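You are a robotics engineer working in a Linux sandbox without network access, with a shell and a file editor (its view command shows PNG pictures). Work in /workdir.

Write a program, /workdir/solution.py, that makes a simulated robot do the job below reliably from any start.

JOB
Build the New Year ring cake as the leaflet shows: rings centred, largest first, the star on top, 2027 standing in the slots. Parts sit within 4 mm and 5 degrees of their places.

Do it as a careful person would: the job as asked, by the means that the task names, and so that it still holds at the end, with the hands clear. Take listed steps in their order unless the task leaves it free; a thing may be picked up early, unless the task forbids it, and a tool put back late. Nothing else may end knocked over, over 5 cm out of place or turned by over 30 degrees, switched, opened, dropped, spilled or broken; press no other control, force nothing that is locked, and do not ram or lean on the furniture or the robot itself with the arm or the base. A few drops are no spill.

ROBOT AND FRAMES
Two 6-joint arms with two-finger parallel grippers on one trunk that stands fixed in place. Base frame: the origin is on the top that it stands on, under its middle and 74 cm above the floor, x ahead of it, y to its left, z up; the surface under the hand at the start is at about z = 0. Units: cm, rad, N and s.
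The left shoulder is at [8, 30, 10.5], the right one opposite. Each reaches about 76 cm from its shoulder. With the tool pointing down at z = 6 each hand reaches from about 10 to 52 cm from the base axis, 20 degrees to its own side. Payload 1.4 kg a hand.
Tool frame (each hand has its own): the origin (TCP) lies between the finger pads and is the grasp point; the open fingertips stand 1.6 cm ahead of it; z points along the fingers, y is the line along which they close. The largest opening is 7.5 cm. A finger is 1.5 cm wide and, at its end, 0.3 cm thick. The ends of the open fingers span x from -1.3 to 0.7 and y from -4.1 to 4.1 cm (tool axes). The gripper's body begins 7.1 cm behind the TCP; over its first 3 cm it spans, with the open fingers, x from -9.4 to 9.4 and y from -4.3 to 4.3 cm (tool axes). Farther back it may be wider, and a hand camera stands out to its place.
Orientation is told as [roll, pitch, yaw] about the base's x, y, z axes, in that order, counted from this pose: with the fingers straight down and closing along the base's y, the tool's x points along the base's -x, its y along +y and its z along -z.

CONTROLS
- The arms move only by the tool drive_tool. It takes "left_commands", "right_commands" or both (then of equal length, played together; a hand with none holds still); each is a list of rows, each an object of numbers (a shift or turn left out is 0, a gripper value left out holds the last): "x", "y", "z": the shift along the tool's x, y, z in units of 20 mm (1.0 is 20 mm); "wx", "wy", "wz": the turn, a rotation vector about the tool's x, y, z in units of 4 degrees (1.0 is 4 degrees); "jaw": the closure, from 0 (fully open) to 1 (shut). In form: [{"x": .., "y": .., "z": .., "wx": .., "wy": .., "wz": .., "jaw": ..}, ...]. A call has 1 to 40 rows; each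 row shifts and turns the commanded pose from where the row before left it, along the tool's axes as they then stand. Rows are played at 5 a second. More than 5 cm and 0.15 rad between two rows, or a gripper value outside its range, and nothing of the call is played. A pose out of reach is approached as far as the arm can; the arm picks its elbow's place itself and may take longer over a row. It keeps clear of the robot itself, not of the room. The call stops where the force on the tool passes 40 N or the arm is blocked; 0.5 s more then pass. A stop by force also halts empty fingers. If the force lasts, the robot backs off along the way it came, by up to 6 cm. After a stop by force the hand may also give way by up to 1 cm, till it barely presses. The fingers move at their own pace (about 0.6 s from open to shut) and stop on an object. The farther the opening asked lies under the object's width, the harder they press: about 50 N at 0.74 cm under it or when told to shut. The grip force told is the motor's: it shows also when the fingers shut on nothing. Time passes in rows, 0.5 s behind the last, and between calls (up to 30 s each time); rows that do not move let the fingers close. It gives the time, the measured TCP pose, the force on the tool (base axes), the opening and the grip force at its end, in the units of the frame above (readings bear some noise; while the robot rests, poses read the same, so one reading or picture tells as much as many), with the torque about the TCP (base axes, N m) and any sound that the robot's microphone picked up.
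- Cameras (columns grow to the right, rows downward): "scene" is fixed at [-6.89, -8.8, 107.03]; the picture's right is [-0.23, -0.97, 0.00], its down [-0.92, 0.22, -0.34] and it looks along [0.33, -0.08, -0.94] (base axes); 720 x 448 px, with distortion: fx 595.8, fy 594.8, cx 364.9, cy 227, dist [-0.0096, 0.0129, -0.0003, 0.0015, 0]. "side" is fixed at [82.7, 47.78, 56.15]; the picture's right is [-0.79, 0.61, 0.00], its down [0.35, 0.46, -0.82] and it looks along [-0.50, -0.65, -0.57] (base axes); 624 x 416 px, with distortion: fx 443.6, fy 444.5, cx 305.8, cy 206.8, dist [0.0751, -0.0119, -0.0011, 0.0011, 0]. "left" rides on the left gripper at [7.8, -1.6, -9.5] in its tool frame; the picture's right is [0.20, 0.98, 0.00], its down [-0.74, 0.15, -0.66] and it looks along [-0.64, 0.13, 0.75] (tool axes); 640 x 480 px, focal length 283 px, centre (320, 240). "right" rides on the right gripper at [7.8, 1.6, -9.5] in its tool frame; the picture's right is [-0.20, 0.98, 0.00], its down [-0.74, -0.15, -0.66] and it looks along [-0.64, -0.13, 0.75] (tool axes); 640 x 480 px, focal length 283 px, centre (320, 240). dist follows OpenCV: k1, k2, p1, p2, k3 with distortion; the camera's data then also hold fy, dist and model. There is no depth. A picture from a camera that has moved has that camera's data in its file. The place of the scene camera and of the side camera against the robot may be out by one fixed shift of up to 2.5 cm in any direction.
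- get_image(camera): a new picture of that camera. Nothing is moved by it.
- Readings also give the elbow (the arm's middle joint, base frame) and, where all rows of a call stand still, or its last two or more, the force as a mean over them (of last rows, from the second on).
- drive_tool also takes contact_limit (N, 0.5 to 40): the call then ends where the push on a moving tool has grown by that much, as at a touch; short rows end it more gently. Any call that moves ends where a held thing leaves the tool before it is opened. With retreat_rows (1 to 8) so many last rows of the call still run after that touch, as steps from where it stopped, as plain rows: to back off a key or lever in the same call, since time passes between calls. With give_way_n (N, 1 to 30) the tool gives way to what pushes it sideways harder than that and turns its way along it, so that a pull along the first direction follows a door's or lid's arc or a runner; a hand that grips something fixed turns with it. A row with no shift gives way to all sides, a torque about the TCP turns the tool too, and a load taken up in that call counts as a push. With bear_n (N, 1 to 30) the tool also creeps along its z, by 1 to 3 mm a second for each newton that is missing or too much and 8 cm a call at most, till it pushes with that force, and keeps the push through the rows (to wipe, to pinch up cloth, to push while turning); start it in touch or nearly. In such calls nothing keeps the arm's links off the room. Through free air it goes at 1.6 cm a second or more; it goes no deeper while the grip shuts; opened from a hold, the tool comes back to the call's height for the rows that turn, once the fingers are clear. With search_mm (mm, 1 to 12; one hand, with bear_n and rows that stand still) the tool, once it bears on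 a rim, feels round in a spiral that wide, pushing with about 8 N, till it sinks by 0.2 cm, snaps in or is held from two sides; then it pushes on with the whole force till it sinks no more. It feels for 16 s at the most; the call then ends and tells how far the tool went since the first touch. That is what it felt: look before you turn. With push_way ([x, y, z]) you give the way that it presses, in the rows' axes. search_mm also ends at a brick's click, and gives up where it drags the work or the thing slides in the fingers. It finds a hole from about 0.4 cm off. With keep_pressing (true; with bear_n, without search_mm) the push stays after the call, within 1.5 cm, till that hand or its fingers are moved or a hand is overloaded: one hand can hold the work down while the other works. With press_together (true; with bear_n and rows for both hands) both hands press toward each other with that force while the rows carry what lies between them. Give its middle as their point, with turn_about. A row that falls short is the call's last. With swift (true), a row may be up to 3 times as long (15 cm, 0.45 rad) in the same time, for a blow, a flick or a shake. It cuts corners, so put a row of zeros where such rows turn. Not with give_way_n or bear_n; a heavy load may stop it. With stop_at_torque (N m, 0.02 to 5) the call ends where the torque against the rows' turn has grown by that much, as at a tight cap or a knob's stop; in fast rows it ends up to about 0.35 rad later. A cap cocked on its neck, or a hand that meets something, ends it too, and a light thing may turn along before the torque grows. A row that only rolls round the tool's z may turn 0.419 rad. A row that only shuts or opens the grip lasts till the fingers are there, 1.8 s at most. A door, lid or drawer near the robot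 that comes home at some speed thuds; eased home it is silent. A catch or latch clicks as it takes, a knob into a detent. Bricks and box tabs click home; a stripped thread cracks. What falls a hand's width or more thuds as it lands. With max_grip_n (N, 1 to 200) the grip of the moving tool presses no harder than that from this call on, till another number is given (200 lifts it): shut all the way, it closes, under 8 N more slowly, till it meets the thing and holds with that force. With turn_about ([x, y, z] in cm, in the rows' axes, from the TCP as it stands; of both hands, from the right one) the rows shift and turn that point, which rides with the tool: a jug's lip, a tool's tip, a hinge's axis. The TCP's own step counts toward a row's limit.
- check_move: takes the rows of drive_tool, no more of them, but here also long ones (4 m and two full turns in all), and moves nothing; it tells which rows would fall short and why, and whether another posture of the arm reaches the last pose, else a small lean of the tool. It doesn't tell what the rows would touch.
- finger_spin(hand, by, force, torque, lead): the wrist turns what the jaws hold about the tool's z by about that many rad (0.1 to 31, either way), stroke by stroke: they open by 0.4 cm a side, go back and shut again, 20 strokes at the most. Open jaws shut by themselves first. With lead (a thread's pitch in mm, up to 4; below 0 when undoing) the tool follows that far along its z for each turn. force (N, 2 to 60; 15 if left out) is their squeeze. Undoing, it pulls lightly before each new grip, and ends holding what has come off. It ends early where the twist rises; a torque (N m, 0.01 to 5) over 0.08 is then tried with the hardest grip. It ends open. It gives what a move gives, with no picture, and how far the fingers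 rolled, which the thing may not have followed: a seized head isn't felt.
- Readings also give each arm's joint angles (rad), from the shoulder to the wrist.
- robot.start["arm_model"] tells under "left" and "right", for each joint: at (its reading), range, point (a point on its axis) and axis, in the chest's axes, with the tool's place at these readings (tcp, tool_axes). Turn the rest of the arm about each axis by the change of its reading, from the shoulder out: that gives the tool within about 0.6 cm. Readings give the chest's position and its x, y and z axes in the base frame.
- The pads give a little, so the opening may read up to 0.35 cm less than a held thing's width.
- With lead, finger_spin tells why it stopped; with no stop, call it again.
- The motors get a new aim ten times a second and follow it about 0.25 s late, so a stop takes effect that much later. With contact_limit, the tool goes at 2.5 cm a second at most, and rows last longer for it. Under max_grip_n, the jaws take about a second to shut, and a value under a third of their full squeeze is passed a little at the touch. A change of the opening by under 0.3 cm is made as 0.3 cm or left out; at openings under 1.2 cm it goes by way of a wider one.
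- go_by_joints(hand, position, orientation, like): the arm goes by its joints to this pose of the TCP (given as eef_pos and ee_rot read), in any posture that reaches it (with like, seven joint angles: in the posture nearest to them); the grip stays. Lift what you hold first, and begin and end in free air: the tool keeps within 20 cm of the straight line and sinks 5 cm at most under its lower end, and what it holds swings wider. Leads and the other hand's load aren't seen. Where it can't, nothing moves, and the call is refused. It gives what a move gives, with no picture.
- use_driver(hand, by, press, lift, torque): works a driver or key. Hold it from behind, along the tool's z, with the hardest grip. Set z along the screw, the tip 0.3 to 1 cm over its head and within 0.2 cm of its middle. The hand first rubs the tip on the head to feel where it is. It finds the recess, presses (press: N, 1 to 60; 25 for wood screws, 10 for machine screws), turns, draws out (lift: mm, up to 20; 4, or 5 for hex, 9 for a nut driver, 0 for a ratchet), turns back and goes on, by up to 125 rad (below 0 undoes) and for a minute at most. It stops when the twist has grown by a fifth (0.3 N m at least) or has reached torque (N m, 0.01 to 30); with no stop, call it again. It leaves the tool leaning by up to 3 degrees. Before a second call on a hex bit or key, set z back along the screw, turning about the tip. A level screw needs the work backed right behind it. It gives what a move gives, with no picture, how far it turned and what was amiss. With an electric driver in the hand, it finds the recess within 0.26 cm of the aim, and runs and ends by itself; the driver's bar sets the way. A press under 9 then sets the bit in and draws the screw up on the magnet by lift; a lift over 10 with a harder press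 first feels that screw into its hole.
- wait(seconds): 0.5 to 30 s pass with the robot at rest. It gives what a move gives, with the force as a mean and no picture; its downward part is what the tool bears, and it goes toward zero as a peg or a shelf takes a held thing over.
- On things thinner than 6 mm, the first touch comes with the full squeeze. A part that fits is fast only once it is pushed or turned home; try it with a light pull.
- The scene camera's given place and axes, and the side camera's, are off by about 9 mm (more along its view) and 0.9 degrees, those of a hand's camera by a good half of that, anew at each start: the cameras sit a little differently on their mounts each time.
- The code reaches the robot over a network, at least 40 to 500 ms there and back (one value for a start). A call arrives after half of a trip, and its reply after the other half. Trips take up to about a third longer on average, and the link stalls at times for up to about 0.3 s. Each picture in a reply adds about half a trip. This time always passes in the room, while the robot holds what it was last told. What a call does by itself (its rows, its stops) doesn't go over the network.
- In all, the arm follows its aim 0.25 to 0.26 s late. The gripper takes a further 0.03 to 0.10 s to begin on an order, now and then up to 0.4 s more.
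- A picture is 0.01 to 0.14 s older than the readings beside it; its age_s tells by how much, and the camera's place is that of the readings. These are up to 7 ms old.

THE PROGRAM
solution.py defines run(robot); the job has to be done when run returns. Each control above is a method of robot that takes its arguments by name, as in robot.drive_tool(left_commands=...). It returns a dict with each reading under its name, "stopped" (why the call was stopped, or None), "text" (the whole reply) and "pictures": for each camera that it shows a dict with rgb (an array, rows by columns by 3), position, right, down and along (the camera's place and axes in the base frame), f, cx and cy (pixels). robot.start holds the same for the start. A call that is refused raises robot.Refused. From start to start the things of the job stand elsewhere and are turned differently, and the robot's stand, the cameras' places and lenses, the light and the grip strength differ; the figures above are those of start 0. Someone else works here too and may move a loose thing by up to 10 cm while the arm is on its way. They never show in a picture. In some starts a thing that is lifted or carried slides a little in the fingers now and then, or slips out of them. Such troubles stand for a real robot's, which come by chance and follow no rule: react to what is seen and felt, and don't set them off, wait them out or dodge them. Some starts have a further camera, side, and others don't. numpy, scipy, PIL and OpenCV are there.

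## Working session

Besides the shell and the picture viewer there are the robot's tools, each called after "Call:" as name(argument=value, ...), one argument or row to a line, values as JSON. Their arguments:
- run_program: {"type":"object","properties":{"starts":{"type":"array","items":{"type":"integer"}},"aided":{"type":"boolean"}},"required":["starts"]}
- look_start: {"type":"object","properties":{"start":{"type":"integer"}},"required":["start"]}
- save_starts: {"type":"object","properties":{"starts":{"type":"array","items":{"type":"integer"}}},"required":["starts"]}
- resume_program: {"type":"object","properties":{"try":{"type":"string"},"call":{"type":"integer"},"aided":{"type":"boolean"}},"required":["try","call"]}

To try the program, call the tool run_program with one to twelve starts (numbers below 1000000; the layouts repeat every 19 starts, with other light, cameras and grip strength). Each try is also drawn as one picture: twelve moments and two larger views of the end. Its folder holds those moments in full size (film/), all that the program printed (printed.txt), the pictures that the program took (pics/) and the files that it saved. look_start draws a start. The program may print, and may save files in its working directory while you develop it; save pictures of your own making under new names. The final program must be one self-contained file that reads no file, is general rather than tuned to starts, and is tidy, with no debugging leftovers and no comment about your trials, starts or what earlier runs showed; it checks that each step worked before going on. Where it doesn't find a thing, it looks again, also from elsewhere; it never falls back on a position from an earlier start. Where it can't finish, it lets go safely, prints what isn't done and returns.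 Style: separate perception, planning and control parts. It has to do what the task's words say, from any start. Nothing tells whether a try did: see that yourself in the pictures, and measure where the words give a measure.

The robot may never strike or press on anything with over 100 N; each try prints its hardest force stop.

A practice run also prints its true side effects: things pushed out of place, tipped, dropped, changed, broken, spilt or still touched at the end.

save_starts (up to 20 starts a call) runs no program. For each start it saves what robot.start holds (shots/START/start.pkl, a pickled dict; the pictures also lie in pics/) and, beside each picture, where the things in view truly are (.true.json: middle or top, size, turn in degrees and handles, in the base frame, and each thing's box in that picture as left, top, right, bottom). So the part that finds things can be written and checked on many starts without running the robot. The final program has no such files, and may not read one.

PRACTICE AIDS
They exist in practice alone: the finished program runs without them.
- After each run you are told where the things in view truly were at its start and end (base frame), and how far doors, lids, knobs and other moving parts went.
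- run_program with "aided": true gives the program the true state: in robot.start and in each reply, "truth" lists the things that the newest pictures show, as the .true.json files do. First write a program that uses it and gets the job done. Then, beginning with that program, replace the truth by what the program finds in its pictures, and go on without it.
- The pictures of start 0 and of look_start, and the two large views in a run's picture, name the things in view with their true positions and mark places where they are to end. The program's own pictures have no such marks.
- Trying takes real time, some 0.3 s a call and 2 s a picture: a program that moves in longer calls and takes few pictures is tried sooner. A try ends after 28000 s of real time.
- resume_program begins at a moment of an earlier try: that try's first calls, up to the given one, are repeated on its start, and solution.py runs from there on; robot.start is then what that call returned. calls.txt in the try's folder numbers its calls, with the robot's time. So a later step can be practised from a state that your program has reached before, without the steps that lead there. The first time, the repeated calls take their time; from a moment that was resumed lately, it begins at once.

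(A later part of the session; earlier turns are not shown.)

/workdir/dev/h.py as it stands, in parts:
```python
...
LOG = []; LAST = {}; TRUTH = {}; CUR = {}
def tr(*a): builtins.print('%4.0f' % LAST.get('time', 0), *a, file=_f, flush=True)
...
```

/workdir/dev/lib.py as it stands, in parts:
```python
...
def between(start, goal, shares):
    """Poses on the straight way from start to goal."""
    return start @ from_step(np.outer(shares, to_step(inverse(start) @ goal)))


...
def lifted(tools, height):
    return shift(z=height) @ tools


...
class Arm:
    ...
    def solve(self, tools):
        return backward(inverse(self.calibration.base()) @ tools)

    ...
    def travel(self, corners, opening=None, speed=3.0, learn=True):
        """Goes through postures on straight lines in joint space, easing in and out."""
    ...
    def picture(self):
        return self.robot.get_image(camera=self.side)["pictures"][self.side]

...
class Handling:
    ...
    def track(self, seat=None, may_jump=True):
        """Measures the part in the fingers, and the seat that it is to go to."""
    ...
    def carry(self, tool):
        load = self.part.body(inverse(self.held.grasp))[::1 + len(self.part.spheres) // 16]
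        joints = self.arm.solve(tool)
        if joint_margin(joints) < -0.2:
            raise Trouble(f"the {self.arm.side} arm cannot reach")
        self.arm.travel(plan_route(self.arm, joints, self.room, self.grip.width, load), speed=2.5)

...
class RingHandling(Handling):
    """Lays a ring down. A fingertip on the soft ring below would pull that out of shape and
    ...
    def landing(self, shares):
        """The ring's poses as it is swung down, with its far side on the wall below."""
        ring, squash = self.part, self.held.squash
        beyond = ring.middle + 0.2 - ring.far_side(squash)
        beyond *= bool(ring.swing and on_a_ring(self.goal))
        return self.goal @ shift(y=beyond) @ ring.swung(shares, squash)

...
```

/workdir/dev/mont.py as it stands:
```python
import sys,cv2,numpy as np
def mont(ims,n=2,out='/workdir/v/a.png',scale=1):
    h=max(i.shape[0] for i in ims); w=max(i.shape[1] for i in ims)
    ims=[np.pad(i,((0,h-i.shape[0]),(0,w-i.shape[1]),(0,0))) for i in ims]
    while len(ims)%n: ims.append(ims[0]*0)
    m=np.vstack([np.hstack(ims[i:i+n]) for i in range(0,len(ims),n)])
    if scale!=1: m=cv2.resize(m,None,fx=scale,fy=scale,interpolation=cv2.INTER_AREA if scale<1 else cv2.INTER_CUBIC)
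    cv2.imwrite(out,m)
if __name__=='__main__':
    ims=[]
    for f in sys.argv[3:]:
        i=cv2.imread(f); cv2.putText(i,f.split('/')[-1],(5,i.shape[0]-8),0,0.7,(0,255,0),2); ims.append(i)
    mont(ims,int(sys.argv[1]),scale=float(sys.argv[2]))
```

```bash
cd /workdir; cat dev/h.py dev/resume.sh dev/st.py dev/sum.sh dev/v1.py dev/w5.py dev/build.sh dev/k7.py
```

```text
# ---- dev harness: logging
import pickle, builtins, traceback, time as _time
np.set_printoptions(precision=2, suppress=True, linewidth=190)
_f = open('trace.txt', 'w')
LOG = []; LAST = {}; TRUTH = {}; CUR = {}
def tr(*a): builtins.print('%4.0f' % LAST.get('time', 0), *a, file=_f, flush=True)
def print(*a): tr('!!', *a); builtins.print(*a)
def _key(t):
    return t['name'] + ('%.1f' % max(t['size']) if 'ring' in t['name'] else '')
def _merge(tt):
    twos = [t for t in tt if 'two' in t['name']]
    new = {_key(t): t for t in tt if 'two' not in t['name']}
    if 'two0' not in TRUTH:
        new.update({'two%d' % i: t for i, t in enumerate(twos)})
    else:
        ks = [k for k in ('two0', 'two1') if k in TRUTH]
        best = min(itertools.permutations(('two0', 'two1'), len(twos)), key=lambda p: sum(length(np.subtract(TRUTH[k]['centre'], t['centre'])) if k in TRUTH else 5 for k, t in zip(p, twos)))
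        new.update(dict(zip(best, twos)))
    for k, t in new.items():
        if k in TRUTH and k != CUR.get('key') and (length(np.subtract(TRUTH[k]['centre'], t['centre'])) > .25 or abs(TRUTH[k]['tilt'] - t['tilt']) > 4):
            tr('   ** MOVED', k, TRUTH[k]['centre'], TRUTH[k]['yaw'], '->', t['centre'], t['yaw'], 'tilt', t['tilt'])
        TRUTH[k] = t
def key_of(p):
    if isinstance(p, Ring): return 'almond ring%.1f' % (2 * p.radius)
    if isinstance(p, Star): return 'chocolate star topper'
    if p.digit != '2': return 'chocolate figure ' + {'0': 'zero', '7': 'seven'}[p.digit]
    at = CUR.get('at') if CUR.get('part') is p else None
    at = p.pose if at is None else at
    return min(('two0', 'two1'), key=lambda k: length(TRUTH[k]['centre'] - apply(at, p.centre)) if k in TRUTH and at is not None else 99)
def _pair(table): CUR['at'] = None
def true_board():
    B = TRUTH['slate cake board']; return upright(*B['centre'][:2], 0, np.radians(B['yaw'] + 90))
def true_of(p):
    return TRUTH.get(key_of(p)) if TRUTH else None
def err(p, pose):
    t = true_of(p)
    CUR['at'] = pose if CUR.get('part') is p else CUR.get('at'); t = true_of(p)
    if isinstance(p, Figure) and p.digit == '2' and TRUTH: t = min((TRUTH[k] for k in ('two0', 'two1') if k in TRUTH), key=lambda t: length(t['centre'] - apply(pose, p.centre)))
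    if not t: return ''
    c = apply(CUR['table'].board @ inverse(true_board()), t['centre'])
    mid = {Ring: .7, Star: 3.45, Figure: 2.9}[type(p)]
    return 'err %s T%d/%d' % (apply(pose, mid * UP) - c, np.degrees(tilt_of(pose)), t['tilt'])
def off(p):
    t = true_of(p)
    if not t: return ''
    g = p.goal(true_board()); return 'OFF %s z%.1f T%d Y%d' % ((t['centre'] - origin(g))[:2], t['foot_top_z'][0] - g[2, 3], t['tilt'], t['yaw'] - TRUTH['slate cake board']['yaw'])
_note = Arm.note
def note(self, reply):
    _note(self, reply); LAST.update(reply)
    if reply.get('truth'): _merge(reply['truth'])
Arm.note = note
_picture = Arm.picture
def picture(self):
    reply = self.robot.get_image(camera=self.side); pic = reply['pictures'][self.side]
    if reply.get('truth'): _merge(reply['truth'])
    p = CUR.get('part'); table = CUR['table']
    LOG.append(dict(tag=CUR.get('tag'), side=self.side, pic=dict(pic, rgb=cv2.imencode('.png', pic['rgb'], [cv2.IMWRITE_PNG_COMPRESSION, 1])[1]), q=self.readings, cam=self.calibration.camera(self.readings), tool=self.tool, opening=self.opening, truth=dict(TRUTH), time=LAST['time'],
                    part=table.parts.index(p) if p else None, poses=[q.pose for q in table.parts], board=table.board))
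    return pic
Arm.picture = picture
def wrap_method(cls, name, after=None, before=None):
    f = getattr(cls, name)
    def g(self, *a, **k):
        old = CUR.get('tag'); CUR['tag'] = name
        if before: before(self, *a, **k)
        try: r = f(self, *a, **k)
        finally: CUR['tag'] = old
        if after: after(self, r, *a, **k)
        return r
    setattr(cls, name, g)
_measure_resting = measure_resting
def measure_resting(view, part, guess, doubt, tilt=0.02):
    f = _measure_resting(view, part, guess, doubt, tilt)
    if CUR.get('tag') == 'examine': CUR.setdefault('fits', []).append('%s %.2f/%d' % (part.name[-4:], f.share, f.count)); return f
    tr('    #%d rest %.1f  %.2f/%d' % (len(LOG) - 1, doubt, f.share, f.count), 'step', origin(f.pose) - origin(guess), err(part, f.pose), off(part) if CUR.get('done') else '')
    return f
measure_resting_dev = measure_resting
_update = Held.update
def update(self, view, tool, may_jump=True):
    before = self.values.copy(); s = _update(self, view, tool, may_jump); a = CUR['arm']
    LOG[-1].update(held=before, after=self.values.copy(), planned=self.planned, pinch=self.pinch)
    tr('    #%d held %.2f' % (len(LOG) - 1, s), '%.2f/%.0f' % (a.opening, LAST[a.side + '_grip_force']), self.values[:7], err(self.part, tool @ self.shape(self.values)), off(self.part) if length(origin(tool)[:2] - origin(CUR['h'].goal)[:2]) < 10 else '')
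    return s
Held.update = update
def _start(self):
    CUR['at'] = None; CUR.update(part=self.part, key=key_of(self.part) if TRUTH else None, arm=self.arm, h=self, done=False); g = self.plan.grasp
    tr(self.part.name, self.arm.side, 'cost %.1f width %.1f pitch %.1f' % (self.plan.cost, self.grip.width, np.arctan2(g[2, 0], -g[2, 2])), origin(self.part.pose), '->', origin(self.goal))
wrap_method(Handling, 'run', before=_start)
wrap_method(Handling, 'let_go', before=lambda self: CUR.update(done=True))
wrap_method(Handling, 'track')
wrap_method(Arm, 'lower', after=lambda self, r, tool, *a: tr('    lowered to %.2f' % (self.tool[2, 3] - tool[2, 3]), np.array(LAST[self.side + '_ft_force'])))
for _c in (SolidHandling, RingHandling): wrap_method(_c, 'find_seat', after=lambda self, r, v, s: tr('        seat', r if r is None else origin(r) - origin(s), CUR.pop('b', '')))
wrap_method(Handling, 'sight', after=lambda self, r, d: tr('        judged', origin(self.part.pose) - origin(self.part.goal(self.table.board)), CUR.pop('b', '')) if CUR['done'] else 0)
_measure_board = measure_board
def measure_board(*a):
    f = _measure_board(*a); CUR['b'] = 'board %.2f/%d' % (f.share, f.count); return f
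wrap_method(Arm, 'calibrate', after=lambda self, r, t: tr('calibrated', self.side, len(self.calibration.sightings), self.calibration.values[:2], np.degrees(self.calibration.values[2:8])))
_evidence = evidence
def evidence(v, p, pose):
    r = _evidence(v, p, pose); CUR.setdefault('ev', []).append('%s:%d' % (p.name.split()[-1], r.sum())); return r
_recognise = recognise
def recognise(*a):
    r = _recognise(*a); fits = CUR.pop('fits', [])
    CUR['lost'] = [p for p in CUR['table'].parts if p.lost]; tr('    #%d recognise' % (len(LOG) - 1), *CUR.pop('ev', []))
    return r
wrap_method(Scout, 'examine', after=lambda *a: [tr('      found', p.name, origin(p.pose), 'Y%d' % np.degrees(yaw_of(p.pose)), err(p, p.pose)) for p in CUR['lost'] if not p.lost])
wrap_method(Scout, 'look_at', before=lambda self, t, b, *a: tr('look_at', t, len(b)))
_measure_heading = measure_heading
def measure_heading(v, rings, u):
    CUR['tag'] = 'examine'; y = _measure_heading(v, rings, u); CUR['tag'] = None; tr('heading %.1f' % np.degrees(y), (true_of(rings[0]) or {}).get('yaw'), *CUR.pop('fits', [])); return y
_fixed_view = fixed_view
def fixed_view(pic, c):
    v = _fixed_view(pic, c); LOG.append(dict(tag='scene', pic=dict(pic, rgb=cv2.imencode('.png', pic['rgb'])[1]), truth=dict(TRUTH), cam=v.pose)); return v
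_init = Builder.__init__
def init(self, robot): _init(self, robot); CUR['table'] = self.table; CUR['builder'] = self
Builder.__init__ = init
def _inspected(self, r):
    tr('   inspected #%d' % (len(LOG) - 1), *['%s:%s' % (p.name.replace(' cm ring', '').split()[-1], 'LOST' if p.lost else '%.2f' % p.offset(self.table.board)[0] + ('/' + err(p, p.pose)[4:] if TRUTH and 0 else '')) for p in self.table.parts if p.pose is not None and self.table.over_board(p.pose)])
wrap_method(Scout, 'inspect', after=_inspected, before=lambda self: CUR.update(key=None))
_measure_stacked = measure_stacked
def measure_stacked(view, ring, guess, stack, doubt):
    f = _measure_stacked(view, ring, guess, stack, doubt)
    if CUR.get('tag') != 'inspect': tr('        stacked', ring.name[4:8], '%.2f/%d' % (f.share, f.count), f.values[:2], err(ring, f.pose))
    return f
def _tip(self):
    tr('        tip %.2f' % (fingertip_height(self.arm.tool, self.arm.opening) - self.goal[2, 3]), 'hover %.2f' % self.hover)
wrap_method(RingHandling, 'align', after=lambda self, r, s: _tip(self))
class Proxy:
    def __init__(self, robot): self.__dict__.update(_r=robot, start=robot.start, Refused=robot.Refused, count=0)
    def __getattr__(self, name):
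        def call(**k):
            self.count += 1
            return getattr(self._r, name)(**k)
        return call
STATES = []; RESUME = None
PART_KEYS = ('pose', 'lost', 'slot', 'moves', 'nudges', 'failed_picks')
def _checkpoint(self):
    t = self.table
    STATES.append(copy.deepcopy(dict(call=self.robot.count, time=LAST['time'], model=self.robot.start['arm_model'], cams=list(self.scout.corrections), corrections=self.scout.corrections,
        parts=[{k: v for k, v in vars(p).items() if k in PART_KEYS} for p in t.parts], table={k: getattr(t, k) for k in ('board', 'ground', 'trays', 'in_doubt')}, figures=[t.parts.index(f) for f in self.figures],
        arms=[dict({k: getattr(a, k) for k in ('aim', 'friction', 'handicap')}, cal=vars(a.calibration)) for a in self.arms], truth=TRUTH)))
    tr('-- state %d call %d' % (len(STATES) - 1, self.robot.count))
wrap_method(Builder, 'step', before=_checkpoint)
def _restore(self):
    s = RESUME; t = self.table
    for p, d in zip(t.parts, s['parts']): vars(p).update(d)
    vars(t).update(s['table']); self.figures = [t.parts[i] for i in s['figures']]; self.scout.corrections = s['corrections']; TRUTH.update(s['truth'])
    for a, d in zip(self.arms, s['arms']): vars(a.calibration).update(d.pop('cal')); vars(a).update(d)
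_run = run
def run(robot):
    robot = Proxy(robot)
    if RESUME:
        robot.count = RESUME['call']; robot.start = dict(robot.wait(seconds=.5), arm_model=RESUME['model'], pictures=dict.fromkeys(RESUME['cams']))
        Arm.wake = lambda self: None; Scout.survey = lambda self: _restore(CUR['builder'])
    _merge(robot.start.get('truth', [])); t0 = _time.process_time()
    try: _run(robot)
    except Exception: tr(traceback.format_exc()); builtins.print(traceback.format_exc()[-300:])
    finally:
        CUR['key'] = None; b = CUR['builder']
        if TRUTH:
            b.arms[0].note(robot.wait(seconds=.5))
            _pair(b.table)
            for p in b.table.parts: tr('END', p.name, off(p))
        tr('cpu %.0f' % (_time.process_time() - t0))
        pickle.dump(STATES, open('states.pkl', 'wb'))
        pickle.dump(dict(log=LOG, cal={a.side: (a.calibration.seen_mount, a.calibration.values) for a in b.arms}), open('log.pkl', 'wb'))
#!/bin/bash
# resume.sh RUN STATE [extra.py]
cd /workdir; python3 - $1 $2 <<'PY'
import pickle,sys,base64
s=pickle.load(open(f'/workdir/runs/{sys.argv[1]}/states.pkl','rb'))[int(sys.argv[2])]
open('/workdir/dev/_res.py','w').write('import base64\nRESUME = pickle.loads(base64.b64decode(%r))\n'%base64.b64encode(pickle.dumps(s)))
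print('call',s['call'],'time',s['time'])
PY
dev/build.sh dev/h.py dev/_res.py $3
from v1 import *
import lib
def state(run,k):
    s=pickle.load(open(f'/workdir/runs/{run}/states.pkl','rb'))[k]
    class R: pass
    r=R();r.start=dict(pickle.load(open('/workdir/shots/0/start.pkl','rb')),arm_model=s['model'])
    b=Builder(r);t=b.table
    for p,d in zip(t.parts,s['parts']): vars(p).update(d)
    vars(t).update(s['table']);b.figures=[t.parts[i] for i in s['figures']]
    for a,d in zip(b.arms,s['arms']): vars(a.calibration).update(d.pop('cal'));vars(a).update(d);a.readings=a.aim
    return b
#!/bin/bash
# sum.sh run-prefix : condensed traces
for d in /workdir/runs/$1*; do echo "== $(basename $d)"; grep -E '!!|MOVED|inspected|Error' $d/trace.txt | cut -c1-170
python3 - $d <<'PY'
import sys,re,numpy as np
L=open(sys.argv[1]+'/trace.txt').read().split('\n')
o=[]
for l in L:
    m=re.search(r'END .*OFF \[(.*)\] z(\S+) T(\d+) Y(\S+)',l)
    if m:
        d=np.hypot(*map(float,m[1].split()));y=(int(m[4])+90)%180-90
        o.append('%.0f'%(10*d)+('z'+m[2] if abs(float(m[2]))>.15 else '')+('T'+m[3] if int(m[3])>1 else '')+('Y%d'%y if 'ring' not in l and abs(y)>1 else ''))
print('END mm:',' '.join(o),'| moves',sum(' cost ' in l for l in L),'lowers',sum('lowered' in l for l in L),L[-2])
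PY
done
from lib import *
import pickle,sys,glob
from mont import mont
np.set_printoptions(precision=2,suppress=True,linewidth=170)
def load(run):
    d=glob.glob(f'/workdir/runs/{run}*')[0] if '_' not in str(run) else f'/workdir/runs/{run}'
    return pickle.load(open(d+'/log.pkl','rb'))['log']
def pic_of(e):
    p=e['pic']
    return dict(p,rgb=cv2.imdecode(p['rgb'],1)) if p['rgb'].ndim<3 else p
def view_of(e):
    v=View(pic_of(e),e['cam']);v.hide_hand(e['tool'],e['opening']);return v
def draw(v,model,pose,im=None,k=2,col=None):
    if im is None: im=cv2.resize(v.rgb[:,:,::-1].astype('u1'),None,fx=k,fy=k,interpolation=cv2.INTER_CUBIC)
    o=outline_in(v,model,pose)
    if len(o.points)==0: return im
    px,n=o.seen_in(v,pose);d,f=model.edges(v,pose,o,px,n,2);ok=f&(np.abs(d)<2*model.roughness)
    for p,s in zip(px,ok):
        cv2.circle(im,tuple(((p+.5)*k-.5).round().astype(int).tolist()),1,col or ((0,255,0) if s else (255,0,255)),-1)
    return im
def tile(ims,cols,path='/workdir/v/a.png'):
    h=max(i.shape[0] for i in ims);w=max(i.shape[1] for i in ims);rows=-(-len(ims)//cols)
    out=np.zeros((rows*h,cols*w,3),'u1')
    for k,i in enumerate(ims): out[k//cols*h:k//cols*h+i.shape[0],k%cols*w:k%cols*w+i.shape[1]]=i
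    cv2.imwrite(path,out)
if __name__=='__main__':
    L=load(sys.argv[1]);ims=[]
    for i in map(int,sys.argv[2:]):
        im=np.ascontiguousarray(pic_of(L[i])['rgb'][:,:,::-1]);cv2.putText(im,str(i),(5,20),0,.7,(0,255,255),2);ims.append(im)
    tile(ims,2 if len(ims)<5 else 3)
from v1 import *
import time
def truth_pose(e,t):
    B=e['truth']['slate cake board'];W=e['board']@inverse(upright(*B['centre'][:2],0,np.radians(B['yaw']+90)))
    return W@upright(*t['centre'][:2],t['foot_top_z'][0],np.radians(t['yaw']+90))
P={'chocolate star topper':Star(),'two0':Figure('2',0),'two1':Figure('2',2),'chocolate figure zero':Figure('0',1),'chocolate figure seven':Figure('7',3)}
if __name__=='__main__':
  ims=[]
  for r,ii in (('029_start15',(10,11,13)),('029_start8',(11,17,18))):
    L=load(r)
    for i in ii:
        e=L[i];v=view_of(e);im=None;o=[];t0=time.time()
        for k,p in P.items():
            g=truth_pose(e,e['truth'][k])
            if not v.shows(v.pixels(apply(g,[p.centre])))[0]: continue
            f=measure_resting(v,p,g,.4,.03);im=draw(v,model_of(p,True),f.pose,im,3);o.append('%s %.2f/%d %s'%(p.name[-4:],f.share,f.count,origin(f.pose)-origin(g)))
        print(i,*o,'%.1fs'%(time.time()-t0));ims.append(im[:750,550:1450])
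  tile([cv2.resize(i,None,fx=.7,fy=.7,interpolation=cv2.INTER_AREA) for i in ims],3)
#!/bin/bash
# build.sh [extra.py]
cd /workdir; cat src/[0-9]*.py > dev/lib.py; cat dev/lib.py $@ > solution.py; python3 -m py_compile solution.py
from st import *
b=state('041_start110',12);t=b.table;a=b.arms[0]
for f in t.figures: print(f.name,f.slot,origin(f.pose),np.degrees(yaw_of(f.pose)))
f=min(t.figures,key=lambda f:abs(f.pose[1,3]+28.5));print(origin(a.calibration.base()))
for label,moved in (('all there',{}),('others gone',{o:o.goal(t.board) for o in t.figures if o is not f})):
  room=t.room(f,moved)
  g=Grip(upright(0,0,5.35,np.pi/2),.8,2.6,.95,np.arange(-1.2,1.25,.1))
  for play in (0,.12,.18,.24,.3,.4):
    st=(f.pose@turn('y',play))[None];c=handling_cost(a,f,st,g,room)[:,0];put=handling_cost(a,f,f.goal(t.board)[None],g,room)[:,0]
    j=a.solve(st@g.poses);own=own_clearance(a,j);own[joint_margin(j)<.02]=-9
    k=(c+put).argmin();print(label,play,'best %.1f+%.1f'%(c[k],put[k]),k,'take only %.1f'%c.min(),c.argmin(),'own max %.1f'%own.max(),own.argmax())
```

```bash
cd /workdir; awk '$1>=255 && $1<=640' runs/041_start9/trace.txt | cut -c1-190 | head -170
```

```text
 258     #36 rest 0.5  0.89/231 step [ 0.09 -0.1  -0.16] err [-0.08 -0.05  0.01] T0/0 OFF [-0.1   0.03] z0.0 T0 Y-60
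 258         stacked 16.0 0.88/230 [-0.1   0.07] err [-0.02  0.01  0.  ] T0/0
 258         judged [-0.12  0.04  0.  ] board 1.00/122
 258 -- state 2 call 95
 258 the 14.8 cm ring right cost 3.1 width 1.5 pitch -0.4 [ 53.05 -57.22   0.4 ] -> [ 45.74 -21.98   2.6 ]
 263     #37 rest 1.5  0.87/215 step [-0.12 -0.67  0.09] err [-0.39 -0.78  0.09] T1/0 
 271     #38 rest 0.4  0.88/189 step [-0.02  0.1   0.09] err [-0.42 -0.68  0.19] T1/0 
 276     lowered to 0.98 [ 9.8 -4.5  1.7]
 277     lowered to 1.32 [ 1.4 -0.3  1.7]
 281 !! Trouble: the fingers did not get down beside the 14.8 cm ring
 281 -- state 3 call 110
 281 the 14.8 cm ring right cost 3.4 width 1.5 pitch -0.5 [ 52.9  -57.79   0.59] -> [ 45.74 -21.98   2.6 ]
 284     #39 rest 1.5  0.91/156 step [-0.12  0.04 -0.05] err [-0.54 -0.64  0.14] T1/0 
 287     #40 rest 0.4  0.93/142 step [ 0.09  0.24 -0.19] err [-0.45 -0.4  -0.05] T1/0 
 293     lowered to 0.09 [-0.3  0.7  1.9]
 296     #41 held 0.75 1.43/2 [ 0.05 -0.04  0.1  -0.03 -0.01 -0.04  0.95] err [-0.71 -0.71 -0.07] T1/0 
 304     #42 held 0.92 1.35/3 [ 0.05 -0.05 -0.07 -0.02 -0.05 -0.04  0.9 ] err [-0.68 -0.64  0.93] T67/66 
 314 !! Trouble: the right arm was stopped: stopped in row 11 (right hand): the held thing left the tool; the commanded pose is now the measured one
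 314 -- state 4 call 128
 314 look_at [ 45.74 -21.98   1.2 ] 0
 318 look_at [ 45.74 -21.98   1.2 ] 1
 323    inspected #44 16.0:0.11 14.8:LOST
 323 -- state 5 call 132
 323 look_at [ 51.67 -31.38   0.4 ] 0
 328 look_at [ 51.67 -31.38   0.4 ] 1
 333     #46 recognise ring:-180 ring:265 ring:-127 ring:267 ring:-50 ring:-60
 333       found the 14.8 cm ring [ 54.52 -41.99   0.9 ] Y0 err [-0.29 -0.36 -0.  ] T4/4
 333 -- state 6 call 136
 333 the 14.8 cm ring right cost 2.5 width 1.5 pitch -0.4 [ 54.52 -41.99   0.9 ] -> [ 45.74 -21.98   2.6 ]
 341     #47 rest 1.5  0.90/222 step [ 0.08 -0.24 -0.07] err [-0.23 -0.58 -0.07] T3/4 
 350     #48 rest 0.4  0.91/202 step [-0.02  0.31  0.09] err [-0.25 -0.27  0.02] T3/4 
 357     lowered to -0.34 [-16.7   1.6  -3. ]
 361     #49 held 0.98 1.22/2 [-0.05 -0.03  0.19 -0.    0.01  0.02  0.9 ] err [ 0.14  0.1  -0.08] T0/1 
 369     #50 held 0.93 1.22/2 [-0.06 -0.03  0.13 -0.01  0.04  0.02  0.92] err [-0.06 -0.09  0.51] T66/67 
 373     #51 held 0.89 1.22/2 [-0.05 -0.03  0.16 -0.01  0.03  0.01  0.9 ] err [0.13 0.36 0.41] T64/66 OFF [-3.2  -4.57] z-0.7 T66 Y55
 373         seat [ 0.02 -0.05 -0.04] board 0.97/29
 380     #52 held 0.83 1.22/2 [-0.1  -0.02  0.06 -0.03  0.01  0.01  0.9 ] err [ 0.21  0.4  -0.13] T1/2 OFF [-1.   -1.17] z-0.1 T2 Y48
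 380         seat [-0.2  -0.04  0.07] board 0.97/57
 387     #53 held 0.89 1.22/1 [-0.1  -0.03 -0.   -0.03  0.01  0.02  0.9 ] err [0.23 0.43 0.05] T1/1 OFF [-0.3   0.03] z-0.2 T1 Y49
 387         seat [-0.18 -0.06  0.21] board 0.96/66
 389     #54 held 0.59 1.25/3 [-0.09  0.01  0.01 -0.02  0.03 -0.    0.9 ] err [0.15 0.34 0.3 ] T1/4 OFF [-0.1   0.13] z-0.5 T4 Y48
 389         seat [-0.16 -0.15  0.1 ] board 0.92/55
 389         tip 0.53 hover 0.26
 394     #55 rest 0.5  0.83/206 step [ 0.25  0.08 -0.1 ] err [ 0.03 -0.11 -0.01] T0/0 OFF [-0.1   0.13] z0.0 T0 Y48
 394         stacked 14.8 0.82/203 [-0.12  0.06] err [0.06 0.03 0.  ] T0/0
 394         stacked 16.0 0.85/111 [ 0.08 -0.02] err [0.01 0.03 0.  ] T0/0
 394         judged [-0.04  0.16  0.  ] board 1.00/100
 394 -- state 7 call 170
 394 the 13.6 cm ring right cost 2.3 width 1.5 pitch -0.4 [45.87  1.06  0.4 ] -> [ 45.74 -21.98   4.  ]
 400     #56 rest 1.5  0.81/163 step [0.08 0.48 0.3 ] err [0.18 0.37 0.3 ] T1/0 
 408     #57 rest 0.4  0.73/130 step [ 0.08 -0.23 -0.03] err [0.26 0.14 0.26] T1/0 
 415     lowered to -0.05 [12.9  8.4  3.1]
 418     #58 held 0.64 1.48/2 [ 0.16 -0.    0.23  0.03 -0.09  0.    0.97] err [ 0.51 -0.15  0.71] T5/0 
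 426     #59 held 0.93 1.38/2 [ 0.14 -0.04  0.03  0.   -0.02  0.01  0.9 ] err [ 0.46 -0.14  1.13] T65/66 
 430     #60 held 0.88 1.38/2 [ 0.14 -0.04  0.03  0.   -0.02  0.01  0.9 ] err [ 0.31 -0.42  0.6 ] T65/66 OFF [-4.7   2.93] z-1.8 T66 Y-19
 430         seat [0. 0. 0.] board 0.00/0
 438     #61 held 0.66 1.38/2 [ 0.22 -0.01 -0.03 -0.03 -0.02  0.02  0.9 ] err [ 0.38 -0.49 -0.2 ] T1/1 OFF [-1.4   1.03] z0.0 T1 Y-8
 438         seat [-0.09 -0.13 -0.02] board 1.00/43
 444     #62 held 0.52 1.38/2 [ 0.2   0.03 -0.16 -0.02 -0.01  0.05  0.91] err [ 0.29 -0.47 -0.1 ] T1/0 OFF [-0.1  -0.07] z0.0 T0 Y-7
 444         seat [-0.08 -0.08  0.04] board 1.00/45
 448     #63 held 0.73 1.38/2 [ 0.21  0.03 -0.24 -0.   -0.01  0.06  0.92] err [ 0.29 -0.39 -0.27] T0/1 OFF [-0.1  -0.07] z0.0 T1 Y-8
 448         seat [-0.11 -0.08 -0.02] board 0.98/43
 453     #64 held 0.30 1.27/2 [ 0.21  0.03 -0.24 -0.   -0.01  0.06  0.92] err [ 0.36 -0.12 -0.12] T0/0 OFF [-0.2  -0.17] z0.0 T0 Y-7
 453         seat [-0.13  0.03 -0.01] board 1.00/44
 457     #65 held 0.32 1.27/3 [ 0.21  0.03 -0.24 -0.   -0.01  0.06  0.92] err [ 0.33 -0.03 -0.07] T0/0 OFF [-0.1  -0.17] z0.0 T0 Y-7
 457         seat [-0.12  0.09  0.08] board 0.98/43
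 457         tip 0.34 hover 0.10
 463     #66 rest 0.5  0.88/158 step [ 0.06 -0.34 -0.17] err [-0.02 -0.13 -0.08] T0/0 OFF [-0.1  -0.17] z0.0 T0 Y-7
 463         stacked 13.6 0.86/154 [0.09 0.02] err [-0.05 -0.07  0.  ] T0/0
 463         stacked 14.8 0.66/58 [ 0.26 -0.67] err [0.21 0.64 0.  ] T0/0
 463         judged [-0.15 -0.24  0.  ] board 0.94/67
 463 -- state 8 call 213
 463 look_at [ 45.74 -21.98   2.6 ] 0
 467 look_at [ 45.74 -21.98   2.6 ] 1
 472    inspected #68 16.0:0.20 14.8:0.19 13.6:0.22
 472 -- state 9 call 217
 472 the 12.4 cm ring right cost 1.2 width 1.5 pitch -0.1 [ 38.11 -46.48   0.4 ] -> [ 45.74 -21.98   5.4 ]
 477     #69 rest 1.5  0.91/193 step [-0.39 -0.31 -0.17] err [-0.6  -0.18 -0.17] T0/0 
 483     #70 rest 0.4  0.93/180 step [-0.03  0.12  0.03] err [-0.63 -0.06 -0.14] T1/0 
 488     lowered to -0.25 [-0.4  0.5  1. ]
 491     #71 held 0.92 1.48/3 [-0.02  0.01  0.15  0.01  0.02 -0.01  0.93] err [-0.25  0.14 -0.23] T1/0 
 498     #72 held 0.89 1.38/3 [-0.1   0.03 -0.01  0.01  0.03  0.01  0.9 ] err [-0.18  0.1   0.23] T59/60 
 503     #73 held 0.80 1.38/2 [-0.01  0.    0.11  0.02  0.01  0.01  0.89] err [-0.08  0.41  0.29] T60/61 OFF [-1.4  -4.07] z-0.8 T61 Y65
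 503         seat [-0.07  0.17 -0.04] board 1.00/75
 510     #74 held 0.84 1.38/3 [-0.   -0.01  0.07 -0.01  0.01  0.    0.88] err [-0.04  0.66 -0.13] T0/1 OFF [-0.4  -1.27] z0.0 T1 Y54
 510         seat [-0.23  0.05  0.05] board 0.99/69
 516     #75 held 0.79 1.38/2 [ 0.01 -0.    0.02 -0.04 -0.    0.    0.88] err [-0.02  0.55 -0.03] T2/2 OFF [-0.2   0.13] z-0.2 T2 Y54
 516         seat [-0.14 -0.02  0.13] board 0.83/64
 521     #76 held 0.80 1.38/2 [ 0.01 -0.01 -0.03 -0.01 -0.    0.    0.88] err [0.02 0.55 0.06] T0/1 OFF [-0.1   0.13] z0.0 T1 Y54
 521         seat [-0.14 -0.05  0.18] board 0.92/68
 525     #77 held 0.59 1.38/3 [ 0.01  0.   -0.07 -0.03  0.01 -0.01  0.87] err [0.06 0.48 0.15] T2/3 OFF [-0.1   0.13] z-0.4 T3 Y53
 525         seat [-0.12 -0.12  0.13] board 0.86/64
 525         tip 0.50 hover 0.18
 530     #78 rest 0.5  0.84/171 step [ 0.04  0.23 -0.28] err [-0.07  0.05 -0.14] T0/0 OFF [-0.1   0.13] z0.0 T0 Y53
 530         stacked 12.4 0.85/172 [-0.1   0.06] err [0.06 0.   0.  ] T0/0
 530         stacked 13.6 0.75/92 [-0.04  0.05] err [ 0.01 -0.02  0.  ] T0/0
 530         judged [-0.04  0.13  0.  ] board 1.00/90
 530 -- state 10 call 253
 530 the 11.2 cm ring right cost 1.2 width 1.5 pitch -0.2 [ 34.5  -61.77   0.4 ] -> [ 45.74 -21.98   6.8 ]
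 536     #79 rest 1.5  0.87/172 step [-0.69 -0.44  0.14] err [-1.03 -0.36  0.14] T1/0 
 538     #80 rest 0.4  0.92/171 step [0.08 0.1  0.03] err [-0.95 -0.26  0.17] T1/0 
 542     lowered to -0.35 [-6.4  5.4  0.2]
 545     #81 held 0.90 1.43/2 [0.1  0.03 0.13 0.01 0.04 0.05 0.91] err [-0.41 -0.14  0.05] T2/0 
 552     #82 held 0.91 1.40/2 [0.09 0.   0.01 0.01 0.04 0.06 0.91] err [-0.31 -0.29  0.48] T50/52 
 559     #83 held 0.86 1.40/2 [0.26 0.01 0.12 0.01 0.02 0.06 0.9 ] err [0.03 0.34 0.15] T51/52 OFF [-1.9  -2.67] z-0.4 T52 Y74
 559         seat [ 0.    0.08 -0.05] board 1.00/88
 565    ** MOVED almond ring12.4 [45.3, -21.2, 6.1] -40.0 -> [46.3, -30.7, 4.0] 40.0 tilt 31
 565     #84 held 0.81 1.40/2 [0.19 0.   0.46 0.04 0.04 0.07 0.93] err [-0.3  -0.04  0.32] T3/8 OFF [-0.2  -0.57] z-0.9 T8 Y81
 565         seat [0. 0. 0.] board 0.03/2
 572 !! Trouble: the right arm was stopped: stopped in row 1 (right hand): the held thing left the tool; the commanded pose is now the measured one
 572 -- state 11 call 273
 572 look_at [ 45.74 -21.98   4.  ] 0
 575 look_at [ 45.74 -21.98   4.  ] 1
 581 look_at [ 45.74 -21.98   4.  ] 2
 591 look_at [ 45.74 -21.98   4.  ] 3
 600    inspected #88 16.0:0.19 14.8:0.19 13.6:0.35 12.4:LOST 11.2:LOST
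 600 -- state 12 call 281
 600 look_at [ 45.7  -21.85   5.4 ] 0
 608 look_at [ 45.7  -21.85   5.4 ] 1
 612     #90 recognise ring:0 ring:-108
 612 look_at [ 45.7  -21.85   5.4 ] 2
 626     #91 recognise
```

```bash
cd /workdir/dev; python3 v1.py 041_start9 82 83 84 85 86 90; ls ../runs/041_start9 ../runs/041_start9/film; awk '$2>=550 && $2<=580 || NR==1' ../runs/041_start9/calls.txt | head -5; sed -n 262,278p ../runs/041_start9/calls.txt | cut -c1-220
```

```text
../runs/041_start9:
calls.txt
film
film.png
log.pkl
pics
printed.txt
solution.py
states.pkl
trace.txt

../runs/041_start9/film:
00_0s.png
01_40s.png
02_77s.png
03_138s.png
04_209s.png
05_292s.png
06_367s.png
07_503s.png
08_626s.png
09_817s.png
10_920s.png
11_1031s.png
1 1.0 s go_by_joints
263 550.4 s drive_tool
264 552.2 s drive_tool
265 552.5 s get_image
266 558.8 s drive_tool
262 545.4 s get_image
263 550.4 s drive_tool
264 552.2 s drive_tool
265 552.5 s get_image
266 558.8 s drive_tool
267 559.2 s get_image
268 565.2 s drive_tool
269 565.5 s get_image
270 567.2 s drive_tool
271 568.4 s drive_tool
272 570.2 s drive_tool
273 572.0 s drive_tool
274 575.4 s drive_tool
275 575.8 s get_image
276 580.9 s drive_tool
277 581.2 s get_image
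278 591.2 s drive_tool
```

View /workdir/v/a.png

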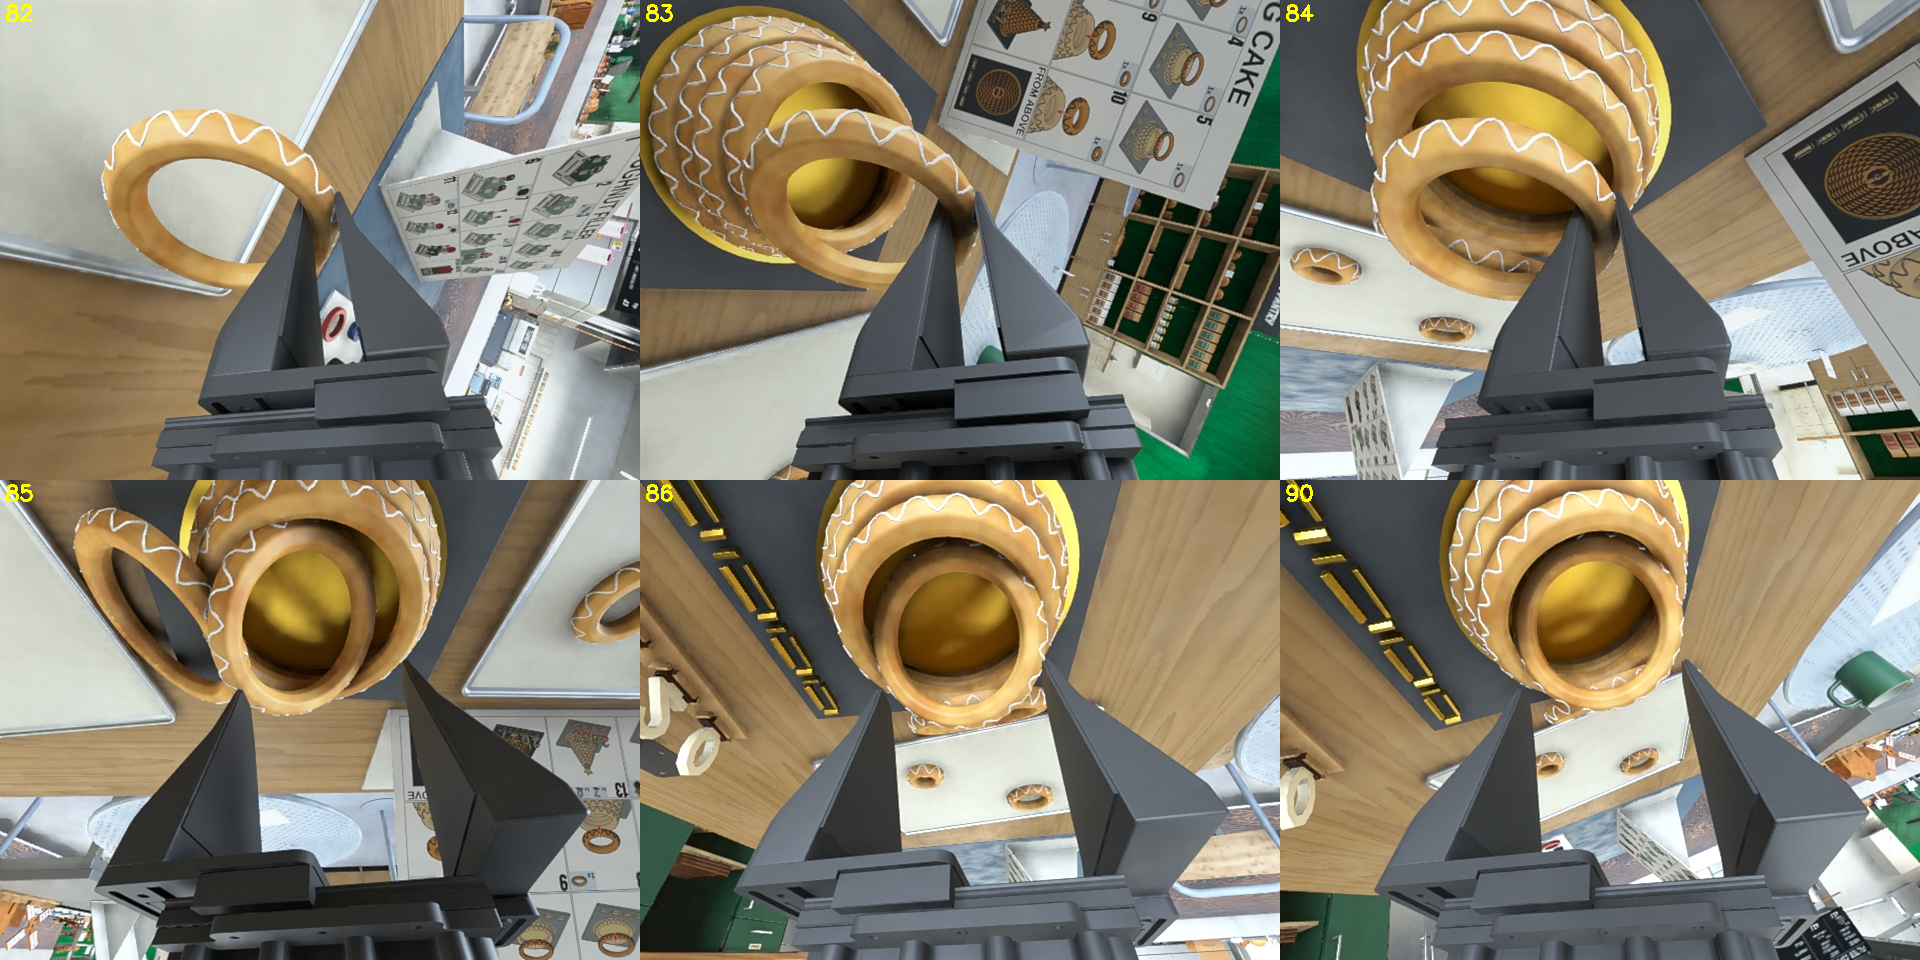

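```bash
cd /workdir; grep -H MOVED runs/*/trace.txt | cut -c1-170 | tail -40; cat > dev/g6.py <<'E'
def deliver(self, seat):
    arm, held = self.arm, self.held
    self.carry(lifted(self.landing(1.0) @ held.grasp, 2.0))
    self.track(seat)
    shares = np.linspace(1, 0, 7)
    tools = self.landing(shares) @ between(held.flat_grasp, held.grasp, shares)
    for t in lifted(tools, 0.1 + (1 - shares) * self.hover):
        arm.travel(arm.solve(t[None]), speed=1.5); arm.picture()
        tr('   swing #%d' % (len(LOG) - 1), TRUTH['almond ring12.4']['centre'], TRUTH['almond ring12.4']['tilt'], TRUTH['almond ring11.2']['centre'], TRUTH['almond ring11.2']['tilt'], np.array(LAST['right_ft_force']))
    raise KeyError
RingHandling.deliver = deliver
E
dev/resume.sh 041_start9 10 dev/g6.py
```

```text
runs/040_start9/trace.txt: 146    ** MOVED almond ring7.6 [53.9, -55.6, 1.1] -85.0 -> [53.6, -55.9, 1.1] -86.0 tilt 0
runs/040_start9/trace.txt: 174    ** MOVED almond ring7.6 [53.6, -55.9, 1.1] -86.0 -> [54.2, -55.5, 1.1] -87.0 tilt 0
runs/040_start9/trace.txt: 176    ** MOVED almond ring7.6 [54.2, -55.5, 1.1] -87.0 -> [54.6, -55.1, 1.1] -89.0 tilt 0
runs/040_start9/trace.txt: 179    ** MOVED almond ring7.6 [54.6, -55.1, 1.1] -89.0 -> [54.9, -55.6, 1.1] -87.0 tilt 0
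runs/040_start9/trace.txt: 180    ** MOVED almond ring7.6 [54.9, -55.6, 1.1] -87.0 -> [54.4, -56.3, 1.1] -85.0 tilt 0
runs/040_start9/trace.txt: 226    ** MOVED almond ring7.6 [54.4, -56.3, 1.1] -85.0 -> [55.1, -55.7, 1.1] -86.0 tilt 0
runs/040_start9/trace.txt: 227    ** MOVED almond ring7.6 [55.1, -55.7, 1.1] -86.0 -> [54.6, -56.3, 1.1] -86.0 tilt 0
runs/040_start9/trace.txt: 230    ** MOVED almond ring7.6 [54.5, -56.3, 1.1] -85.0 -> [55.0, -55.8, 1.1] -86.0 tilt 0
runs/040_start9/trace.txt: 236    ** MOVED almond ring7.6 [55.0, -55.8, 1.1] -86.0 -> [54.5, -56.4, 1.1] -86.0 tilt 0
runs/040_start9/trace.txt: 274    ** MOVED almond ring7.6 [54.5, -56.4, 1.1] -86.0 -> [55.0, -55.8, 1.1] -87.0 tilt 0
runs/040_start9/trace.txt: 279    ** MOVED almond ring7.6 [55.0, -55.8, 1.1] -87.0 -> [54.6, -56.4, 1.1] -86.0 tilt 0
runs/040_start9/trace.txt: 282    ** MOVED almond ring7.6 [54.6, -56.4, 1.1] -86.0 -> [55.1, -55.8, 1.1] -86.0 tilt 0
runs/040_start9/trace.txt: 283    ** MOVED almond ring7.6 [55.1, -55.8, 1.1] -86.0 -> [54.5, -56.3, 1.1] -86.0 tilt 0
runs/040_start9/trace.txt: 321    ** MOVED almond ring7.6 [54.5, -56.3, 1.1] -86.0 -> [55.0, -55.7, 1.1] -87.0 tilt 0
runs/040_start9/trace.txt: 326    ** MOVED almond ring7.6 [55.0, -55.7, 1.1] -87.0 -> [54.6, -56.3, 1.1] -85.0 tilt 0
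runs/040_start9/trace.txt: 329    ** MOVED almond ring7.6 [54.6, -56.3, 1.1] -85.0 -> [55.1, -55.8, 1.1] -86.0 tilt 0
runs/040_start9/trace.txt: 335    ** MOVED almond ring7.6 [55.1, -55.8, 1.1] -86.0 -> [54.6, -56.5, 1.1] -85.0 tilt 0
runs/040_start9/trace.txt: 356    ** MOVED almond ring5.2 [37.7, -46.0, 1.1] -83.0 -> [39.2, -45.8, 1.1] -81.0 tilt 0
runs/040_start9/trace.txt: 357    ** MOVED almond ring5.2 [39.2, -45.8, 1.1] -81.0 -> [38.3, -46.0, 1.1] -83.0 tilt 0
runs/040_start9/trace.txt: 395    ** MOVED almond ring5.2 [38.8, -46.0, 1.1] -82.0 -> [39.6, -45.6, 1.1] -91.0 tilt 0
runs/040_start9/trace.txt: 401    ** MOVED almond ring5.2 [39.6, -45.6, 1.1] -91.0 -> [38.6, -45.9, 1.1] -89.0 tilt 0
runs/040_start9/trace.txt: 433    ** MOVED almond ring5.2 [38.6, -45.9, 1.1] -89.0 -> [38.9, -45.9, 1.1] -89.0 tilt 0
runs/040_start9/trace.txt: 438    ** MOVED almond ring5.2 [39.0, -45.9, 1.1] -89.0 -> [39.8, -45.8, 1.1] -90.0 tilt 0
runs/040_start9/trace.txt: 443    ** MOVED almond ring5.2 [39.8, -45.8, 1.1] -90.0 -> [39.1, -45.9, 1.1] -91.0 tilt 0
runs/040_start9/trace.txt: 448    ** MOVED almond ring5.2 [39.1, -45.9, 1.1] -91.0 -> [39.4, -45.8, 1.1] -90.0 tilt 0
runs/040_start9/trace.txt: 451    ** MOVED almond ring5.2 [39.4, -45.8, 1.1] -90.0 -> [39.9, -45.8, 1.1] -91.0 tilt 0
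runs/040_start9/trace.txt: 452    ** MOVED almond ring5.2 [39.9, -45.8, 1.1] -91.0 -> [39.1, -46.0, 1.1] -91.0 tilt 0
runs/040_start9/trace.txt: 491    ** MOVED almond ring5.2 [39.0, -46.0, 1.1] -91.0 -> [39.8, -45.7, 1.1] -91.0 tilt 0
runs/040_start9/trace.txt: 495    ** MOVED almond ring5.2 [39.8, -45.7, 1.1] -91.0 -> [39.0, -45.8, 1.1] -91.0 tilt 0
runs/040_start9/trace.txt: 497    ** MOVED almond ring5.2 [39.0, -45.8, 1.1] -91.0 -> [39.4, -45.7, 1.1] -91.0 tilt 0
runs/040_start9/trace.txt: 498    ** MOVED almond ring5.2 [39.4, -45.7, 1.1] -91.0 -> [39.8, -45.7, 1.1] -91.0 tilt 0
runs/040_start9/trace.txt: 503    ** MOVED almond ring5.2 [39.8, -45.7, 1.1] -91.0 -> [39.0, -45.8, 1.1] -92.0 tilt 0
runs/040_start9/trace.txt: 540    ** MOVED almond ring5.2 [38.7, -45.9, 1.1] -91.0 -> [39.2, -45.9, 1.1] -91.0 tilt 0
runs/040_start9/trace.txt: 541    ** MOVED almond ring5.2 [39.2, -45.9, 1.1] -91.0 -> [39.7, -45.8, 1.1] -91.0 tilt 0
runs/040_start9/trace.txt: 546    ** MOVED almond ring5.2 [39.7, -45.8, 1.1] -91.0 -> [38.8, -46.1, 1.1] -91.0 tilt 0
runs/041_start110/trace.txt: 707    ** MOVED chocolate figure zero [16.5, -34.9, 3.7] -87.0 -> [16.4, -35.1, 3.6] -78.0 tilt 25
runs/041_start110/trace.txt: 707    ** MOVED two0 [15.9, -22.8, 3.7] -87.0 -> [16.2, -22.8, 3.6] -78.0 tilt 25
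runs/041_start110/trace.txt: 713    ** MOVED chocolate figure zero [16.3, -35.0, 3.6] -78.0 -> [15.2, -35.2, 1.4] -78.0 tilt 110
runs/041_start110/trace.txt: 713    ** MOVED two0 [16.2, -22.7, 3.6] -78.0 -> [17.3, -22.5, 1.4] -79.0 tilt 110
runs/041_start9/trace.txt: 565    ** MOVED almond ring12.4 [45.3, -21.2, 6.1] -40.0 -> [46.3, -30.7, 4.0] 40.0 tilt 31
call 253 time 530.0
```

Call:
resume_program(
  try="041_start9",
  call=253,
  aided=true,
)

```text
start 9: the program ran to its end; ended at 589 s after 36 calls; force stops 0; side effects: none; picture: runs/042_start9/film.png
truly, at the start (base frame, cm): slate cake board middle [42.9, -21.2, 1.0], turned -93.0 degrees; almond ring middle [29.4, 13.5, 1.1], turned -91.0 degrees; almond ring middle [52.7, -56.5, 1.1], turned -83.0 degrees; almond ring middle [45.6, 1.8, 1.1], turned -91.0 degrees; almond ring middle [37.8, -45.9, 1.1], turned -83.0 degrees; almond ring middle [34.2, -61.1, 1.1], turned -83.0 degrees; almond ring middle [48.7, 16.6, 1.1], turned -91.0 degrees; almond ring middle [29.4, 13.5, 1.1], turned -91.0 degrees; almond ring middle [52.7, -56.5, 1.1], turned -83.0 degrees; almond ring middle [45.6, 1.8, 1.1], turned -91.0 degrees; almond ring middle [37.8, -45.9, 1.1], turned -83.0 degrees; chocolate star topper middle [25.5, -1.4, 3.9], turned -91.0 degrees; chocolate figure two middle [22.2, -19.1, 3.7], turned -104.0 degrees; chocolate figure zero middle [19.3, -30.8, 3.7], turned -104.0 degrees; chocolate figure two middle [20.7, -24.9, 3.7], turned -104.0 degrees; chocolate figure seven middle [23.6, -13.3, 3.7], turned -104.0 degrees
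truly, at the end (base frame, cm): slate cake board middle [42.9, -21.2, 1.0], turned -93.0 degrees; almond ring middle [45.2, -21.3, 1.9], turned -153.0 degrees; almond ring middle [45.3, -21.1, 3.3], turned -45.0 degrees; almond ring middle [45.2, -21.5, 4.7], turned -99.0 degrees; almond ring middle [45.3, -21.2, 6.1], turned -40.0 degrees; almond ring middle [45.0, -22.0, 7.5], turned -8.0 degrees; almond ring middle [48.7, 16.6, 1.1], turned -91.0 degrees; almond ring middle [29.4, 13.5, 1.1], turned -91.0 degrees; almond ring middle [52.7, -56.5, 1.1], turned -83.0 degrees; almond ring middle [45.6, 1.8, 1.1], turned -91.0 degrees; almond ring middle [37.8, -45.9, 1.1], turned -83.0 degrees; chocolate star topper middle [25.5, -1.4, 3.9], turned -91.0 degrees; chocolate figure two middle [22.2, -19.1, 3.7], turned -104.0 degrees; chocolate figure zero middle [19.3, -30.8, 3.7], turned -104.0 degrees; chocolate figure two middle [20.7, -24.9, 3.7], turned -104.0 degrees; chocolate figure seven middle [23.6, -13.3, 3.7], turned -104.0 degrees
4, in run
    self.move()
    ~~~~~~~~~^^
  File "solution.py", line 2250, in move
    super().move()
    ~~~~~~~~~~~~^^
  File "solution.py", line 2163, in move
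    self.deliver(self.plan.goal)
    ~~~~~~~~~~~~^^^^^^^^^^^^^^^^
  File "solution.py", line 2826, in deliver
    raise KeyError
KeyError
```

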